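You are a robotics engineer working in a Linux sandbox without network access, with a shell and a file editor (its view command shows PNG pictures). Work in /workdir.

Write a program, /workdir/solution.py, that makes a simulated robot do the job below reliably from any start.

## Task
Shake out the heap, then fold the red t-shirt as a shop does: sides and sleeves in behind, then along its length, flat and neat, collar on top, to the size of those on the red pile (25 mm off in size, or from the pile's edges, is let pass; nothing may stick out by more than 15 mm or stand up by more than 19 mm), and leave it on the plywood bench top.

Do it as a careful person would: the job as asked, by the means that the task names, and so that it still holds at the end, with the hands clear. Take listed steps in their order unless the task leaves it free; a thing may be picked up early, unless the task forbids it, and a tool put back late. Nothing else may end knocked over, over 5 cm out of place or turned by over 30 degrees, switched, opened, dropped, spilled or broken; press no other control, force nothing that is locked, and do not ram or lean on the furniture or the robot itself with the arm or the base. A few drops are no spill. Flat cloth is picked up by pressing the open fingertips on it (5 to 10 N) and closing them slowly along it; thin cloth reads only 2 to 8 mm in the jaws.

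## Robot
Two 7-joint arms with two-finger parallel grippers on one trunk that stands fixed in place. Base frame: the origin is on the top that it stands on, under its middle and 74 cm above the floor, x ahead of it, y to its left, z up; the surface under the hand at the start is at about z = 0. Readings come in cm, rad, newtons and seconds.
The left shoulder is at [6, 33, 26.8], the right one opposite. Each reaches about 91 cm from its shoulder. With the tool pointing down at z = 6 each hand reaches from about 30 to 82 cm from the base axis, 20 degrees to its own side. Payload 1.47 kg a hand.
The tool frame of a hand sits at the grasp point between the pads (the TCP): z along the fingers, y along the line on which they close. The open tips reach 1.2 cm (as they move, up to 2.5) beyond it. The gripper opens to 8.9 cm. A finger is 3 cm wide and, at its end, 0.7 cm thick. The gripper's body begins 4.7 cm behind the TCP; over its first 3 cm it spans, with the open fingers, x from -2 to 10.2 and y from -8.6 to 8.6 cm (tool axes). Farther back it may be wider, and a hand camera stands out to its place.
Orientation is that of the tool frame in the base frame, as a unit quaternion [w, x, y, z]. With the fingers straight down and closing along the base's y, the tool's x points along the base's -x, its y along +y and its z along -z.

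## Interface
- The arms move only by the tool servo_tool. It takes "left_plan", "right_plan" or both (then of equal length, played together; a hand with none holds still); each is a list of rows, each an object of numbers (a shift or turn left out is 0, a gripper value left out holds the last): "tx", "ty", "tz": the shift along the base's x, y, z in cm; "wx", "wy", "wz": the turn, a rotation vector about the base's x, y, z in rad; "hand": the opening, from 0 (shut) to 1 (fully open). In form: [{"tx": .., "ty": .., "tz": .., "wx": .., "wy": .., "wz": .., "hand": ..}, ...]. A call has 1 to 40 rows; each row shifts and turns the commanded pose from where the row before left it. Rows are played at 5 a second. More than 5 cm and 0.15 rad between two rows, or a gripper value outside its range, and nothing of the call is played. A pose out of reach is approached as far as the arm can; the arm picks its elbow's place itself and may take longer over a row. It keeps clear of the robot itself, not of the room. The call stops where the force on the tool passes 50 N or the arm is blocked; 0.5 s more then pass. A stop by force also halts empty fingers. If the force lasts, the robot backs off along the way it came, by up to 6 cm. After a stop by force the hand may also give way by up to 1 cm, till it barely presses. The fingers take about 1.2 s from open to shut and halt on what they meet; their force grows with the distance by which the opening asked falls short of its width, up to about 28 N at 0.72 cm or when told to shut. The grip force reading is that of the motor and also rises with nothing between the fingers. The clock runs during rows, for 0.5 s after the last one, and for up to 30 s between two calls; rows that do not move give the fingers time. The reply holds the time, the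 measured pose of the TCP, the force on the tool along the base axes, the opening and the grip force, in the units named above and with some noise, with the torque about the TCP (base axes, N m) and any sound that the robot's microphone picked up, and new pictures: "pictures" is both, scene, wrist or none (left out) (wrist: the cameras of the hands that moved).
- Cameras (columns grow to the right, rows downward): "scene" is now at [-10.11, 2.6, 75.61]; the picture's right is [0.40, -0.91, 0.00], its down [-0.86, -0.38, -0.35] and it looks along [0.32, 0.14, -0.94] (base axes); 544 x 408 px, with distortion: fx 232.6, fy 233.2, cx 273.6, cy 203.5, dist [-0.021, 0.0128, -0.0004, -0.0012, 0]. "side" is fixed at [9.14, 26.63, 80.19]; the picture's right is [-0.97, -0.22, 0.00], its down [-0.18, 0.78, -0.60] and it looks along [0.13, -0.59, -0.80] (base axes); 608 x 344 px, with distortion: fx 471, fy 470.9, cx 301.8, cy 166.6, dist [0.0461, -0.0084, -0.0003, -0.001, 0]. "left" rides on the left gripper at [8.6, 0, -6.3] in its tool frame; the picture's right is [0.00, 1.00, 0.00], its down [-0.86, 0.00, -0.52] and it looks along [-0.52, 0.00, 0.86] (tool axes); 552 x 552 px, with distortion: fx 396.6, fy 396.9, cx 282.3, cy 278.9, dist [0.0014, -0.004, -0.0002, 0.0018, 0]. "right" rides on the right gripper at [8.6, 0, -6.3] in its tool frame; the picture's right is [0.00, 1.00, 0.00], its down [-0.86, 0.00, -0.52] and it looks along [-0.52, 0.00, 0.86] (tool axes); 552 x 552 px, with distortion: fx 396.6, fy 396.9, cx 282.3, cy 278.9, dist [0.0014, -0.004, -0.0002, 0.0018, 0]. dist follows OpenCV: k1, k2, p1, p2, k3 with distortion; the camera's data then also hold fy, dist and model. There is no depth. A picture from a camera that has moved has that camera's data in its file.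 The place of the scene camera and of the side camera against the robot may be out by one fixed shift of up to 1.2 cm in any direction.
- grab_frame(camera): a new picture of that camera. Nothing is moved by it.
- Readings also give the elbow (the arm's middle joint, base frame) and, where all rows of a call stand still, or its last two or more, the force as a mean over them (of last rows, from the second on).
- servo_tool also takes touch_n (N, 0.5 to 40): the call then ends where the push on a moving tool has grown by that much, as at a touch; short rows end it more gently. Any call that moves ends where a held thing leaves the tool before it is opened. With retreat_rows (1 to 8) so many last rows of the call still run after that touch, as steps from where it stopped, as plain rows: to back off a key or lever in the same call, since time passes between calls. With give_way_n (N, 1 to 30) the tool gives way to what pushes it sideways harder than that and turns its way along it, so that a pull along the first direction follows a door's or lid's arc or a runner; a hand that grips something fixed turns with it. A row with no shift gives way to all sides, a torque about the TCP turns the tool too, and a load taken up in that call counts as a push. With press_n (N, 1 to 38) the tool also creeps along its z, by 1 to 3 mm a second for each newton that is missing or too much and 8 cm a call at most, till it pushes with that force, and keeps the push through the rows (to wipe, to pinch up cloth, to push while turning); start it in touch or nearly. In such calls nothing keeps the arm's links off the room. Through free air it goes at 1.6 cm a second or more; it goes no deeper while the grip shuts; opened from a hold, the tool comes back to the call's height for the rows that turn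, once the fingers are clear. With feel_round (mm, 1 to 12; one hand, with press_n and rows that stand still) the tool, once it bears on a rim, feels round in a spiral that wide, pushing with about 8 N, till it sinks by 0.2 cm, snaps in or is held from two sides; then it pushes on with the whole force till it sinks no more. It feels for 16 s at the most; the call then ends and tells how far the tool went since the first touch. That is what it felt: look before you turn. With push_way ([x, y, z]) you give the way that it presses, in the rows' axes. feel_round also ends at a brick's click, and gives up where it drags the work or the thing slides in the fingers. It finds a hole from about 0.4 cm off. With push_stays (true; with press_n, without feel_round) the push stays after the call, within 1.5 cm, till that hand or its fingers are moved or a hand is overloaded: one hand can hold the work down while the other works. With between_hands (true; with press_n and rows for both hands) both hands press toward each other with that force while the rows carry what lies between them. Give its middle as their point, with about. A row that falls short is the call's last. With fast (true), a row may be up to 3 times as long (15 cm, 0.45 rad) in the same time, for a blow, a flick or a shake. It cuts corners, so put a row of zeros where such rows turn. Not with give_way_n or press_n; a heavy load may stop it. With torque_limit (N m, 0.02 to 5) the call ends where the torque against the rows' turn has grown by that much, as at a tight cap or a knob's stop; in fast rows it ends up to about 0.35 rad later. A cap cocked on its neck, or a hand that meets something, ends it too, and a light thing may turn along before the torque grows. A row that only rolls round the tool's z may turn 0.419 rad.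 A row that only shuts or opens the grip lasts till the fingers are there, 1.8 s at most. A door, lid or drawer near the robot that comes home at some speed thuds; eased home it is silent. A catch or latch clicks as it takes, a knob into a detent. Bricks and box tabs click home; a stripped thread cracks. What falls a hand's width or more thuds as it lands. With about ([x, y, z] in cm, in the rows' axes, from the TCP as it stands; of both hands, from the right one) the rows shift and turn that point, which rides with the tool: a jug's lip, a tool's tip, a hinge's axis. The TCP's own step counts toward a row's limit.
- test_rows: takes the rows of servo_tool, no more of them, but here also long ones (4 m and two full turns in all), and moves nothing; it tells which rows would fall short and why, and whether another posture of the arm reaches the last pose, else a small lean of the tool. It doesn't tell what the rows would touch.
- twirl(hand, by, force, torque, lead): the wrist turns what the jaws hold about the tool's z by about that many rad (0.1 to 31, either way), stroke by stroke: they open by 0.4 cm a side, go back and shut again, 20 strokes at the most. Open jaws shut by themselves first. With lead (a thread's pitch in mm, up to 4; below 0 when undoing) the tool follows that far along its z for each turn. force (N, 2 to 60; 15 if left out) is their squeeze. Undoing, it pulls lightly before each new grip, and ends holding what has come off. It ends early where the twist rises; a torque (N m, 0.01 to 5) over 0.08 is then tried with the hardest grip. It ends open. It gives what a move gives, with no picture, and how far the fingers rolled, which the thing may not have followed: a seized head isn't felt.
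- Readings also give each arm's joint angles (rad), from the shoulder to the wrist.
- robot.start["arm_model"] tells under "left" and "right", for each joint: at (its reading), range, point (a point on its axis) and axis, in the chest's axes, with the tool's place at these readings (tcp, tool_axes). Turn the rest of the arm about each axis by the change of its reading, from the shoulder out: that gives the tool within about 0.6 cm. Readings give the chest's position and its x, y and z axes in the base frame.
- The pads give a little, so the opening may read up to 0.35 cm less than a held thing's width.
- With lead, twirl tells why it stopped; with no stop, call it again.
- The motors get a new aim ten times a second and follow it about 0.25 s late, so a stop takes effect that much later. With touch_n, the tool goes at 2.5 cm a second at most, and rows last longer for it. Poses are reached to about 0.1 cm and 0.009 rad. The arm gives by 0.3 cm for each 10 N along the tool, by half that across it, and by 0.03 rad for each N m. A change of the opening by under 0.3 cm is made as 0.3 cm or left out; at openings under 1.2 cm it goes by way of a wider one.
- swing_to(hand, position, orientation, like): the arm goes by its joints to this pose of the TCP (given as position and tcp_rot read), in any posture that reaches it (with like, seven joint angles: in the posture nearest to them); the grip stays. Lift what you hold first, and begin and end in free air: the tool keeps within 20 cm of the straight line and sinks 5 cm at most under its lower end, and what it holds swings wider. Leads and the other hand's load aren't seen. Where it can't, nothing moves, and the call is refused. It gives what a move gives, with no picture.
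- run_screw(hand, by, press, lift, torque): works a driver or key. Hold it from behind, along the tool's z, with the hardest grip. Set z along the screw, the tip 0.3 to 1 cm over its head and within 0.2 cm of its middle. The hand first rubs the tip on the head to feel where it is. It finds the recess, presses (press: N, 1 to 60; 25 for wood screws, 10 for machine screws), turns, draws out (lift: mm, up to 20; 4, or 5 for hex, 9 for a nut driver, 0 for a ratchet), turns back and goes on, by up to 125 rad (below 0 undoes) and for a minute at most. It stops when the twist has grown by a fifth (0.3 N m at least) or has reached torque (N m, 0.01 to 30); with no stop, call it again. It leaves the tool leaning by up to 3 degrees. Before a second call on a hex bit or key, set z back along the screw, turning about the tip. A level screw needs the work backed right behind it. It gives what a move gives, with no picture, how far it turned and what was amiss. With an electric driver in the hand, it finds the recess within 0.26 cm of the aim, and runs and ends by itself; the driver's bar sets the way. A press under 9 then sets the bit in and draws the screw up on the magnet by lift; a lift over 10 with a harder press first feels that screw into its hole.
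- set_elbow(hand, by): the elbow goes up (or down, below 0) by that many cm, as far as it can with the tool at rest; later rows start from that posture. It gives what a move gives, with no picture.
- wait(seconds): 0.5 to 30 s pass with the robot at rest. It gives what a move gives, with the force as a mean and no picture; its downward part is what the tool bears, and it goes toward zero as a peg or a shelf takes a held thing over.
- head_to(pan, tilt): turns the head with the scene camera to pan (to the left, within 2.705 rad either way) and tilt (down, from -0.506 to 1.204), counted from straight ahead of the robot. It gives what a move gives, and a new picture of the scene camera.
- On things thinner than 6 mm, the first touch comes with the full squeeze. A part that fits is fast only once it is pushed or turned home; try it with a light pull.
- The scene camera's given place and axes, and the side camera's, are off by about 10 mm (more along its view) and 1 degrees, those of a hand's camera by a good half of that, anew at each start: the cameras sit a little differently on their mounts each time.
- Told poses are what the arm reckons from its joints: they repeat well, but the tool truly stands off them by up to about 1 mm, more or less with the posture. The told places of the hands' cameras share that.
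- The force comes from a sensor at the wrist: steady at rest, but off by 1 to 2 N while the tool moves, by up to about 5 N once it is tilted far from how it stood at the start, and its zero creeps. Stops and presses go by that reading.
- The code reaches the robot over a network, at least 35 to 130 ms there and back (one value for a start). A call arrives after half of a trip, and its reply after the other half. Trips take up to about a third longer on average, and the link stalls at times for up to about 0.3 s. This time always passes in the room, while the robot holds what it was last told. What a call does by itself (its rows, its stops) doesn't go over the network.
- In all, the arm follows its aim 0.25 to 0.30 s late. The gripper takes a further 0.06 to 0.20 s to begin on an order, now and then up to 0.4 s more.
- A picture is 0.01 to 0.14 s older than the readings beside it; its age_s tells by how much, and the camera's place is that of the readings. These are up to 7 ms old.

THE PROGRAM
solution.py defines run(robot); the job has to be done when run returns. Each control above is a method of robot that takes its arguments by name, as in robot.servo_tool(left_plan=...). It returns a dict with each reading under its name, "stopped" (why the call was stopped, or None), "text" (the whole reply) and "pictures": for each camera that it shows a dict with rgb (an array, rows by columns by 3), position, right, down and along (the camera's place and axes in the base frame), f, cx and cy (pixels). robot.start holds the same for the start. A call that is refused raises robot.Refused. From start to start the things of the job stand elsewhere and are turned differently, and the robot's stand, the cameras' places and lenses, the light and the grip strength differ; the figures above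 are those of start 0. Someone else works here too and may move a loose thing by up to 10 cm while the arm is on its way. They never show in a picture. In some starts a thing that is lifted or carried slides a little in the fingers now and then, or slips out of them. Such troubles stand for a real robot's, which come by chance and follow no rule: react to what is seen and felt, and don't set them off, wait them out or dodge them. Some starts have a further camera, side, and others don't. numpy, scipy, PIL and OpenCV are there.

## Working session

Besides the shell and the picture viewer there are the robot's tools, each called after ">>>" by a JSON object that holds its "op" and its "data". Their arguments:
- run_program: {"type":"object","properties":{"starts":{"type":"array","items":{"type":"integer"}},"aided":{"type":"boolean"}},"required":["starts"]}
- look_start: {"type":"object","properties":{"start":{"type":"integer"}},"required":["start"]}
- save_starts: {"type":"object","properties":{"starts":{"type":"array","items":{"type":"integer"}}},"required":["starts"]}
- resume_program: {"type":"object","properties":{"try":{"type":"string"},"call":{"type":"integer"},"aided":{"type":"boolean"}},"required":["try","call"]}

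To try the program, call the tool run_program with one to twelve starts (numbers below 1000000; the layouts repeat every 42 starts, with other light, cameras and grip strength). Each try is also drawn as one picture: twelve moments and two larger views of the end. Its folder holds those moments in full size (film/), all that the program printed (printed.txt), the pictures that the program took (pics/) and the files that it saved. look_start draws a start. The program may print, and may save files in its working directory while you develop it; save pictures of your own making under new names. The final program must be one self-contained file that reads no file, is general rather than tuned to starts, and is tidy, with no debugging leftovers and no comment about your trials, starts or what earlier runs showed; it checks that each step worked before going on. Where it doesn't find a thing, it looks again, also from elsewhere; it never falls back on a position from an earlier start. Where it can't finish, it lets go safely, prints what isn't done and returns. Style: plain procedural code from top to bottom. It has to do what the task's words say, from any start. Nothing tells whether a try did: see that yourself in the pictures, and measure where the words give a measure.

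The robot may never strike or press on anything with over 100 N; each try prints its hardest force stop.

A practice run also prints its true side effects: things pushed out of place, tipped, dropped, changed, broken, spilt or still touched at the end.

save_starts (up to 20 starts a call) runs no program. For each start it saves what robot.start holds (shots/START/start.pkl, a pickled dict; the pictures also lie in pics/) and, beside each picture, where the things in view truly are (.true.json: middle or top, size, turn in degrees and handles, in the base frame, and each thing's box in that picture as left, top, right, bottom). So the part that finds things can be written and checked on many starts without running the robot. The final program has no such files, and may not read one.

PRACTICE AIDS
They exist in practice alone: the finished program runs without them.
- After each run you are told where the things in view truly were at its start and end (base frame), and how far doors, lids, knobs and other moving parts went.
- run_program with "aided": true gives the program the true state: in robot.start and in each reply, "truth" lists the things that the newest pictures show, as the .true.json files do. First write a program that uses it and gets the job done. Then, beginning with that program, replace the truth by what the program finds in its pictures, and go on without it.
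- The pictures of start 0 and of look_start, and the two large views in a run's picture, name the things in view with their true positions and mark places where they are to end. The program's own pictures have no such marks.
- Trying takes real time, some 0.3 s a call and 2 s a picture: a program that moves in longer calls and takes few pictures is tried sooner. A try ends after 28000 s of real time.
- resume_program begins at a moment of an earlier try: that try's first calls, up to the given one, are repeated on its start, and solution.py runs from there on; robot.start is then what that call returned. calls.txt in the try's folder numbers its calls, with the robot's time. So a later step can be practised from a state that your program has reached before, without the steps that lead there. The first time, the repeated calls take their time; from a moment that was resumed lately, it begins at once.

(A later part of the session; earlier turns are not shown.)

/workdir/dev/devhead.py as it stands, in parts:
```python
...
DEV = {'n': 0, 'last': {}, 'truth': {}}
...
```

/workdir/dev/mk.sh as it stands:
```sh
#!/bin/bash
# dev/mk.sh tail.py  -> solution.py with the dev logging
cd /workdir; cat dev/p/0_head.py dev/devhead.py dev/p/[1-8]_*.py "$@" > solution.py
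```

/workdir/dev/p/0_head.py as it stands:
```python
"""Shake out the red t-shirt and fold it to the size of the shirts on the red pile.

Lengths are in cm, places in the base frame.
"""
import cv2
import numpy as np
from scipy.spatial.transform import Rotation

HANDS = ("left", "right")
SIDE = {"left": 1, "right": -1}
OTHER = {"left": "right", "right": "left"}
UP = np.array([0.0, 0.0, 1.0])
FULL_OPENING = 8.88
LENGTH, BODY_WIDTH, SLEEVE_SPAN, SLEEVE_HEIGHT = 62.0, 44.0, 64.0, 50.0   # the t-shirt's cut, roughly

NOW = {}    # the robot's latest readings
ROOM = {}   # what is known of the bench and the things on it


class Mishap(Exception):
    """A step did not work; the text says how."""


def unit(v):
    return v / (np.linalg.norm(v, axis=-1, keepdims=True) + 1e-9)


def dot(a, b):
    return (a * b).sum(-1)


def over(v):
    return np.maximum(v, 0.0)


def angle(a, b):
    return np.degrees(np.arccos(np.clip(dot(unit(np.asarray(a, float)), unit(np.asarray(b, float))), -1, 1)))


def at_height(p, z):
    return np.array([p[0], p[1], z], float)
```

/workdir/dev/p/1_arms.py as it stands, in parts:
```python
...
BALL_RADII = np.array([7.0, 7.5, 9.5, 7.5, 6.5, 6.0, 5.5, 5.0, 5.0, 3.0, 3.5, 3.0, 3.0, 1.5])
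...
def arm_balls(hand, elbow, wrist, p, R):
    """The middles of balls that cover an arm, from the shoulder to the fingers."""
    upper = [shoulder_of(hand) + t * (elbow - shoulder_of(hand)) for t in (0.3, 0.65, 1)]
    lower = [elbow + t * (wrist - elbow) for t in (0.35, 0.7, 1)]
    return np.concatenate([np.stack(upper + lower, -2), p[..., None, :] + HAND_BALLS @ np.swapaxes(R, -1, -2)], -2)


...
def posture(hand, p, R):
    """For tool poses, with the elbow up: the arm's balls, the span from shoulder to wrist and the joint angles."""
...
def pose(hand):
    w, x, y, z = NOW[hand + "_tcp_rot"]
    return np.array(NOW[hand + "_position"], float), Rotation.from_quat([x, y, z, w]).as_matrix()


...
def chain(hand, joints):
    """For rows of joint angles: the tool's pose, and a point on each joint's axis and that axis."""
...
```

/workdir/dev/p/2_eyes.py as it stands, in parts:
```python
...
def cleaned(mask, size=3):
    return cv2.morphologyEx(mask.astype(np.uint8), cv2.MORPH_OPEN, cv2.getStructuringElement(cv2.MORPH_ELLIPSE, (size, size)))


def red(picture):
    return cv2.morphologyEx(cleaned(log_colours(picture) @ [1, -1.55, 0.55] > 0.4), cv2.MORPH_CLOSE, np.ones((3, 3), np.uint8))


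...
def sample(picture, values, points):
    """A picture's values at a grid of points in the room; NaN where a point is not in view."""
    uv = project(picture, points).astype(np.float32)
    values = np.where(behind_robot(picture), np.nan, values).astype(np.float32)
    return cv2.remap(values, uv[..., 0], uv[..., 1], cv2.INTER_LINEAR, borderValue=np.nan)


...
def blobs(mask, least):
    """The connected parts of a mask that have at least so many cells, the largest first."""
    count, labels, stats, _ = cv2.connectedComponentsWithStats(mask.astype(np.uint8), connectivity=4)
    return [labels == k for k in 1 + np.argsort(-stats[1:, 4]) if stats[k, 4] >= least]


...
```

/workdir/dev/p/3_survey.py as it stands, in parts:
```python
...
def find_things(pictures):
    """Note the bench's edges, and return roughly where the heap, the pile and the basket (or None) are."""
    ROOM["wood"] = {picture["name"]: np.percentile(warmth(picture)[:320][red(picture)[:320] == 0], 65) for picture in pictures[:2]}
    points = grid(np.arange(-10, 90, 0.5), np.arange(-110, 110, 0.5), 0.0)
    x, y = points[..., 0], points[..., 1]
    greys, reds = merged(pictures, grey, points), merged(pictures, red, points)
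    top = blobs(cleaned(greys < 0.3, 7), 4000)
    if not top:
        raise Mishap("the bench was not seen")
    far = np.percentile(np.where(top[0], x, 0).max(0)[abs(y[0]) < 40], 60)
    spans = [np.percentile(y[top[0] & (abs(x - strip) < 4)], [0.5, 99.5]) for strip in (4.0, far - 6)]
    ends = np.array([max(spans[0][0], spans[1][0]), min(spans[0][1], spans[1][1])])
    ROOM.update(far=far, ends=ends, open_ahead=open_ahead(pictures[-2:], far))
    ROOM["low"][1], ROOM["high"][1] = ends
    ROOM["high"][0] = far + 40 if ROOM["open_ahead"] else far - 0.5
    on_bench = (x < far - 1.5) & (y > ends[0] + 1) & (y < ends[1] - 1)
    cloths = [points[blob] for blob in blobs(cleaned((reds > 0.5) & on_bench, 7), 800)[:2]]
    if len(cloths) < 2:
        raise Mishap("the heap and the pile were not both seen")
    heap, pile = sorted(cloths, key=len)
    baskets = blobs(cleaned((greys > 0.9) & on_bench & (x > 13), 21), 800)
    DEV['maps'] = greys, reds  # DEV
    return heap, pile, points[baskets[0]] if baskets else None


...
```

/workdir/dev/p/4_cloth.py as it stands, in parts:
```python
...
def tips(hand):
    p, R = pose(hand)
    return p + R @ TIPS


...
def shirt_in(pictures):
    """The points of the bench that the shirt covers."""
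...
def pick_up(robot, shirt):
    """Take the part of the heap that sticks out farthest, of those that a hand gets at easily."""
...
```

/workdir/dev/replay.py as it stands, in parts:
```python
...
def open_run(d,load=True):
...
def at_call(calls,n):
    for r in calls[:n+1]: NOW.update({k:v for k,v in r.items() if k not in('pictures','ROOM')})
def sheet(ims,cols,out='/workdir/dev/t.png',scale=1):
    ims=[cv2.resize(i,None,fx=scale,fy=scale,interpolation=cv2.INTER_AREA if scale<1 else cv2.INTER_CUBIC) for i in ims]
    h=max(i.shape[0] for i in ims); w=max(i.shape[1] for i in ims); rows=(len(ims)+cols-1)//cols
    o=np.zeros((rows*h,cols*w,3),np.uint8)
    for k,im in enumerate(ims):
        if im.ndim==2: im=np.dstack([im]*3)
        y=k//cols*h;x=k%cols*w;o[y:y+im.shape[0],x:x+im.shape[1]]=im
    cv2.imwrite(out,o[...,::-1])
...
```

View /workdir/dev/t.png

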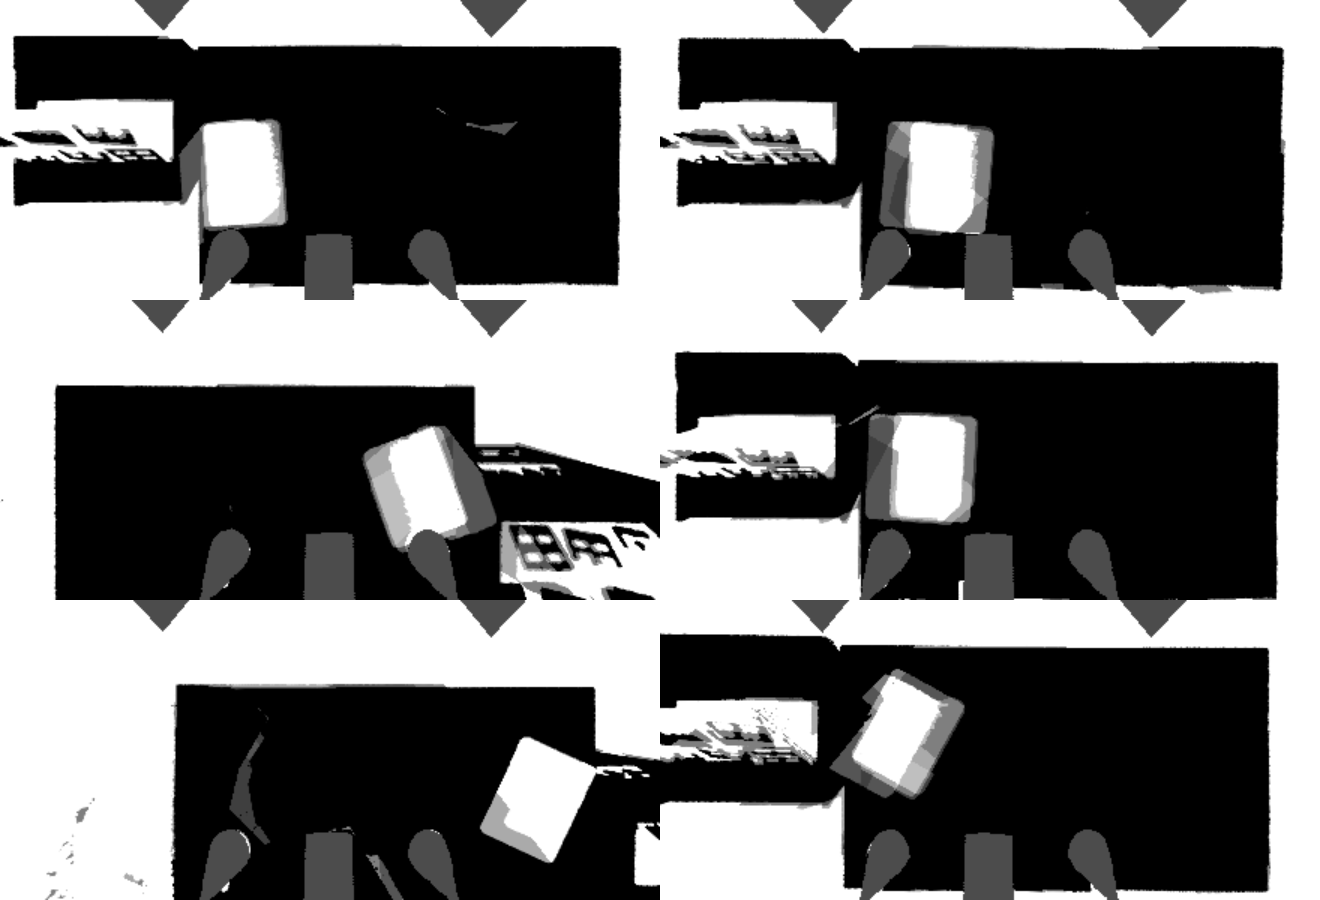

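```bash
cd /workdir; python3 - <<'E'
p='dev/p/3_survey.py'; s=open(p).read()
s=s.replace("top = blobs(cleaned(greys < 0.3, 7), 4000)","top = blobs(cleaned((greys < 0.3) | (np.isnan(greys) & (x < 25) & (abs(y) < 48)), 7), 4000)")
s=s.replace("cleaned((greys > 0.9) & on_bench & (x > 13), 21)","cleaned((greys > 0.6) & on_bench & (x > 10), 21)")
open(p,'w').write(s)
E
dev/mk.sh dev/x_full.py; cat > /tmp/a.py <<'E'
import sys; sys.path.insert(0,'/workdir/dev')
from replay import *
import replay; replay.log=lambda *a:None
for d in sorted(glob.glob('/workdir/runs/009_*')+glob.glob('/workdir/runs/010_*')):
  calls=open_run(d)
  pics=[r['pictures'][h] for r in calls if 'look_round' in r['tag'] for h in HANDS]
  ROOM['low']=np.array([-20,-60,-.5]);ROOM['high']=np.array([66.,51,200])
  heap,pile,b=find_things(pics)
  T={t['name']:t for r in calls[:9] for t in r.get('truth',[])}
  top=T['plywood bench top']['top']
  print(d[-11:],ROOM['far']-top[0]-39,(ROOM['ends']-top[1]-[-69,69]).round(1),ROOM['open_ahead'],None if b is None else (b.mean(0)-T['washing basket']['centre'])[:2].round(1))
E
python3 /tmp/a.py
```

```text
/009_start0 0.5 [-0.5  0.5] False [-0.5  4.2]
/009_start1 1.0 [0.  0.5] False [-3.   1.1]
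009_start11 0.5 [-0.5 -1. ] True [-3.4 -1.8]
009_start15 1.0 [1.5 0.3] False [-0.5  2.9]
009_start17 1.0 [1. 0.] False [-1.8  1.3]
009_start19 1.0 [-0.5 -0.5] True [-3.4 -2.1]
/009_start2 1.0 [ 0.5 -0.5] False [-2.6  0.7]
009_start21 1.0 [0. 0.] False [-0.2  2. ]
009_start23 0.0 [-0.5 -1. ] True [-2.5 -5.7]
009_start39 0.0 [0.  1.5] True [-1.1 -1.5]
/009_start5 0.5 [0. 1.] True [-1.2 -3.9]
/009_start6 0.0 [0. 0.] True [-2.9 -4.2]
/010_start0 0.5 [-1.   0.5] False [-2.   3.1]
/010_start1 1.0 [0.5 0.5] False [-2.8  1.1]
010_start11 0.0 [-0.5 -1.5] True [-3.7 -0.8]
010_start15 0.5 [2.  0.5] False [-0.2  3.7]
010_start17 0.5 [1. 0.] False [-2.7  0.8]
010_start19 0.5 [-0.5 -0.5] True [-2.8 -0.6]
/010_start2 0.5 [-1.  0.] False [-2.7  0.8]
010_start21 1.0 [0.5 0. ] False [0.8 2.6]
010_start23 0.5 [-0.5 -1. ] True [-2.5 -6.2]
010_start39 0.5 [0.5 0. ] True [-0.9 -2. ]
/010_start5 0.5 [0. 0.] True [-0.8 -2.8]
/010_start6 0.0 [-1. -1.] True [-2.7 -4.2]
```

```bash
cd /workdir; sed -n '/^#19 /,/^#25 /p' runs/010_start17/log.txt | cut -c1-200; grep -h -E 'basket at|set down' runs/010_start*/log.txt | cut -c1-150
```

```text
#19 [   93 cpu 1.7] 46.0 head_to    
    T [[24.2, -15.9, 0.2], [21.0, -14.0, 0.2], [24.0, -7.7, 3.0], [23.9, -9.0, 0.4]] neck [8.6, -9.5, 7.9] open 0.12 top 14.1 
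STATE 46.0 [] any
#20 [  100 cpu 1.8] 49.3 9rows look_down   
    l [45.01, 20.01, 46.56] F [0.0, -0.1, -0.4] w 0.0/17.5 q [0.4, -0.2, -0.3, 1.7, 0.4, 1.6, -1.4] el [5, 35, 57] off 2 tilt 26
    r [44.96, -26.1, 46.56] F [-1.0, -0.1, 0.1] w 0.0/17.8 q [-0.4, -0.2, 0.2, 1.7, 0.5, 1.8, -1.7] el [5, -32, 56] off 1 tilt 26
    T [[24.2, -15.9, 0.2], [21.0, -14.0, 0.2], [24.0, -7.7, 3.0], [23.9, -9.0, 0.4]] neck [8.6, -9.5, 7.9] open 0.12 top 14.1 
#21 [  104 cpu 2.2] 51.3 5rows pick_up   
    l [42.99, 31.09, 33.99] F [0.0, 0.0, -0.2] w 0.0/17.6 q [0.1, -0.4, -0.0, 2.1, -0.0, 1.4, 0.1] el [0, 34, 56] off 1 tilt 0
MISHAP the right arm has no room
#22 [  108 cpu 2.2] 53.0 1rows   WARN {'r walls': 3.4} 
    T [[24.2, -15.9, 0.2], [21.0, -14.0, 0.2], [24.0, -7.7, 3.0], [23.9, -9.0, 0.4]] neck [8.6, -9.5, 7.9] open 0.12 top 14.1 
STATE 53.0 [] any
#23 [  113 cpu 2.3] 54.7 5rows look_down   
    l [45.02, 19.92, 46.6] F [-0.1, -0.1, -0.3] w 0.0/17.6 q [0.4, -0.2, -0.3, 1.7, 0.4, 1.6, -1.4] el [5, 35, 57] off 2 tilt 26
    T [[24.2, -15.9, 0.2], [21.0, -14.0, 0.2], [24.0, -7.7, 3.0], [23.9, -9.0, 0.4]] neck [8.6, -9.5, 7.9] open 0.12 top 14.1 
#24 [  116 cpu 2.7] 56.8 5rows pick_up   
    l [42.98, 31.02, 34.02] F [0.2, -0.2, -0.2] w 0.0/17.1 q [0.1, -0.4, -0.0, 2.1, -0.0, 1.4, 0.1] el [0, 34, 56] off 0 tilt 0
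MISHAP the right arm has no room
#25 [  118 cpu 2.7] 57.6 1rows   WARN {'r walls': 3.3} 
  set down at 7.379999999999995
  basket at 0.37 [ 17.4 -63.1   7.4] -29.0 [17.8, -63.1, 9.0]
  set down at 4.779999999999997
  basket at 0.9 [34.1 60.8  4.8] 12.0 [33.6, 61.3, 9.0]
  set down at 4.719999999999996
  basket at 0.58 [ 19.4 -58.6   4.7] -4.0 [18.5, -58.2, 9.0]
  set down at 4.709999999999996
  basket at 0.44 [ 11.5 -58.8   4.7] -1.0 [12.0, -55.9, 9.0]
  set down at 4.669999999999997
  basket at 0.62 [ 15.8 -66.2   4.7] 11.0 [15.6, -66.4, 9.0]
  set down at 4.999999999999996
  basket at 0.65 [38.9 21.2  5. ] -25.0 [37.9, 20.9, 8.9]
  set down at 4.649999999999996
  basket at 0.81 [37.4 33.   4.6] 11.0 [38.2, 32.6, 9.0]
  set down at 4.6699999999999955
  basket at 0.91 [38.5 21.3  4.7] 29.0 [37.5, 21.5, 9.0]
```

```bash
cd /workdir; cat > /tmp/a.py <<'E'
import sys; sys.path.insert(0,'/workdir/dev')
from replay import *
calls=open_run('010_start17',False); at_call(calls,22); ROOM.update(calls[22]['ROOM'])
print(ROOM['low'],ROOM['high'])
p,R,pts,_=chain('right',np.array([NOW['right_joint angles']]))
print(np.c_[arm_balls('right',pts[:,3],pts[:,5],p,R)[0],BALL_RADII]); print(posture('right',*pose('right'))[0])
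E
python3 /tmp/a.py
```

```text
[-20.  -95.   -0.5] [ 68.  87. 200.]
[[  5.7 -32.6  35.7   7. ]
 [  5.3 -32.1  46.1   7.5]
 [  4.9 -31.6  56.5   9.5]
 [ 16.3 -33.3  60.8   7.5]
 [ 27.7 -35.   65.2   6.5]
 [ 37.4 -36.5  68.9   6. ]
 [ 45.  -37.   68.6   5.5]
 [ 45.  -34.1  62.6   5. ]
 [ 45.  -31.4  57.3   5. ]
 [ 45.  -36.3  53.7   3. ]
 [ 45.  -20.7  58.1   3.5]
 [ 49.  -28.7  51.9   3. ]
 [ 41.  -28.7  51.9   3. ]
 [ 45.  -26.3  47.    1.5]]
[[  5.6 -33.   35.7]
 [  5.1 -32.9  46.1]
 [  4.7 -32.8  56.5]
 [ 16.1 -34.2  60.8]
 [ 27.6 -35.5  65.1]
 [ 37.4 -36.6  68.8]
 [ 45.  -36.9  68.6]
 [ 45.  -34.   62.7]
 [ 45.  -31.3  57.3]
 [ 45.  -36.2  53.7]
 [ 45.  -20.6  58.2]
 [ 49.  -28.7  51.9]
 [ 41.  -28.6  51.9]
 [ 45.  -26.2  47. ]]
```

```bash
cd /workdir; cat > /tmp/a.py <<'E'
import sys; sys.path.insert(0,'/workdir/dev')
from replay import *
import replay
calls=open_run('010_start17'); at_call(calls,21); ROOM.update(calls[22]['ROOM']); DEV['var']={}
shirt=shirt_in(list(calls[20]['pictures'].values()))
def lp(hand,depth,short,balls,clash,way):
    if depth.max()>1: k=depth.argmax(); print(hand,depth,short,way); print(balls[k])
replay.log_plan=lp
class Rb:
    Refused=KeyError
    def servo_tool(s,**k): return {'pictures':{},'stopped':None}
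op=replay.pinch
def pp(robot,g,*a): print(g); op(robot,g,*a)
replay.pinch=pp
pick_up(Rb(),shirt)
E
python3 /tmp/a.py 2>&1 | tail -24
```

```text
 [-13.9 -32.6  49. ]
 [ -4.4 -26.1  44.5]
 [  5.  -19.6  40.1]
 [ 13.1 -14.   36.3]
 [ 18.7  -8.3  34.8]
 [ 19.4 -11.1  28.9]
 [ 20.1 -13.6  23.5]
 [ 21.6 -19.3  25.2]
 [ 18.2  -6.6  15.5]
 [ 24.7 -15.1  18.1]
 [ 16.9 -17.2  18.1]
 [ 21.4 -18.5  13.2]]
Traceback (most recent call last):
  File "/tmp/a.py", line 15, in <module>
    pick_up(Rb(),shirt)
    ~~~~~~~^^^^^^^^^^^^
  File "<string>", line 764, in pick_up
  File "/tmp/a.py", line 13, in pp
    def pp(robot,g,*a): print(g); op(robot,g,*a)
                                  ~~^^^^^^^^^^^^
  File "<string>", line 738, in pinch
  File "<string>", line 345, in move
  File "<string>", line 325, in plan_leg
replay.Mishap: the right arm has no room
```

```bash
cd /workdir; cat > /tmp/a.py <<'E'
import sys; sys.path.insert(0,'/workdir/dev')
from replay import *
for s in (0,15,17,21,6,11,39):
  calls=open_run(f'010_start{s}')
  for r in calls:
    if r['tag'].startswith('5rows shake'):
        p=r['pictures']['scene']; at_call(calls,r['n']); out=[]
        for h in HANDS:
            inward=unit(tips(OTHER[h])-tips(h)); a,d=np.meshgrid(np.arange(3.,22),np.arange(4.,14))
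            P=tips(h)+a[...,None]*inward-(d+a)[...,None]*UP
            k=sample(p,red(p),P); c=np.linalg.norm(np.array(r['T']['own_corners'])-tips(h),axis=1)
            out.append(f"{h[0]} {'HHSS'[c.argmin()]}{c.min():.0f} fill {np.nanmean(k):.2f} seen {np.isfinite(k).mean():.2f}")
        print(s,r['n'],round(np.linalg.norm(tips('left')-tips('right'))),out)
c=open_run('010_start0'); a=c[60]['pictures']['right']['rgb']; print(c[60]['T'])
c=open_run('010_start17'); b=c[65]['pictures']['left']['rgb']; print(c[65]['T'])
sheet([np.clip(a*1.8,0,255).astype(np.uint8),np.clip(b*1.5,0,255).astype(np.uint8)],2,scale=1.3)
E
python3 /tmp/a.py
```

```text
0 51 74 ['l H2 fill 0.65 seen 1.00', 'r S15 fill 0.56 seen 1.00']
0 58 56 ['l H2 fill 1.00 seen 1.00', 'r S14 fill 1.00 seen 1.00']
15 35 73 ['l H1 fill 0.00 seen 1.00', 'r S3 fill 0.98 seen 1.00']
15 47 77 ['l H1 fill 0.00 seen 1.00', 'r S3 fill 0.98 seen 1.00']
15 54 57 ['l S1 fill 0.61 seen 1.00', 'r S2 fill 0.97 seen 1.00']
17 54 61 ['l S2 fill 0.70 seen 1.00', 'r H9 fill 1.00 seen 1.00']
17 63 80 ['l S2 fill 1.00 seen 1.00', 'r H2 fill 0.15 seen 1.00']
21 43 73 ['l H2 fill 0.63 seen 1.00', 'r S2 fill 0.93 seen 1.00']
21 50 57 ['l S2 fill 0.94 seen 1.00', 'r S3 fill 0.97 seen 1.00']
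6 36 76 ['l S2 fill 1.00 seen 1.00', 'r H1 fill 0.03 seen 0.69']
6 60 77 ['l S2 fill 1.00 seen 1.00', 'r H1 fill 0.00 seen 0.74']
11 35 71 ['l S16 fill 0.23 seen 1.00', 'r H1 fill 0.79 seen 1.00']
11 45 73 ['l S17 fill 0.35 seen 1.00', 'r H1 fill 0.58 seen 1.00']
11 55 72 ['l S17 fill 0.40 seen 1.00', 'r H2 fill 1.00 seen 1.00']
39 30 71 ['l H1 fill 0.02 seen 1.00', 'r S2 fill 0.56 seen 1.00']
39 44 74 ['l H1 fill 0.00 seen 1.00', 'r S2 fill 0.65 seen 1.00']
{'name': 'red t-shirt', 'centre': [49.9, -3.6, 1.7], 'corners': [[26.0, -25.7, 0.9], [61.3, -34.0, 0.2], [66.2, 29.1, 14.1], [29.9, 31.7, 1.3]], 'top_z': 16.5, 'own_corners': [[62.5, 29.6, 14.7], [30.6, 31.7, 0.2], [33.2, -24.2, 0.2], [55.6, -21.8, 0.9]], 'lies_open': 0.68, 'neck': [53.9, -33.5, 0.7]}
{'name': 'red t-shirt', 'centre': [49.2, -15.5, 1.2], 'corners': [[21.9, -31.7, 0.5], [61.8, -56.1, 9.2], [67.2, 17.4, 0.9], [36.0, 13.4, 0.2]], 'top_z': 12.8, 'own_corners': [[61.8, -56.1, 9.2], [41.1, -24.4, 0.2], [66.2, 18.2, 1.1], [25.4, -28.5, 0.1]], 'lies_open': 0.62, 'neck': [32.5, 6.3, 0.2]}
```

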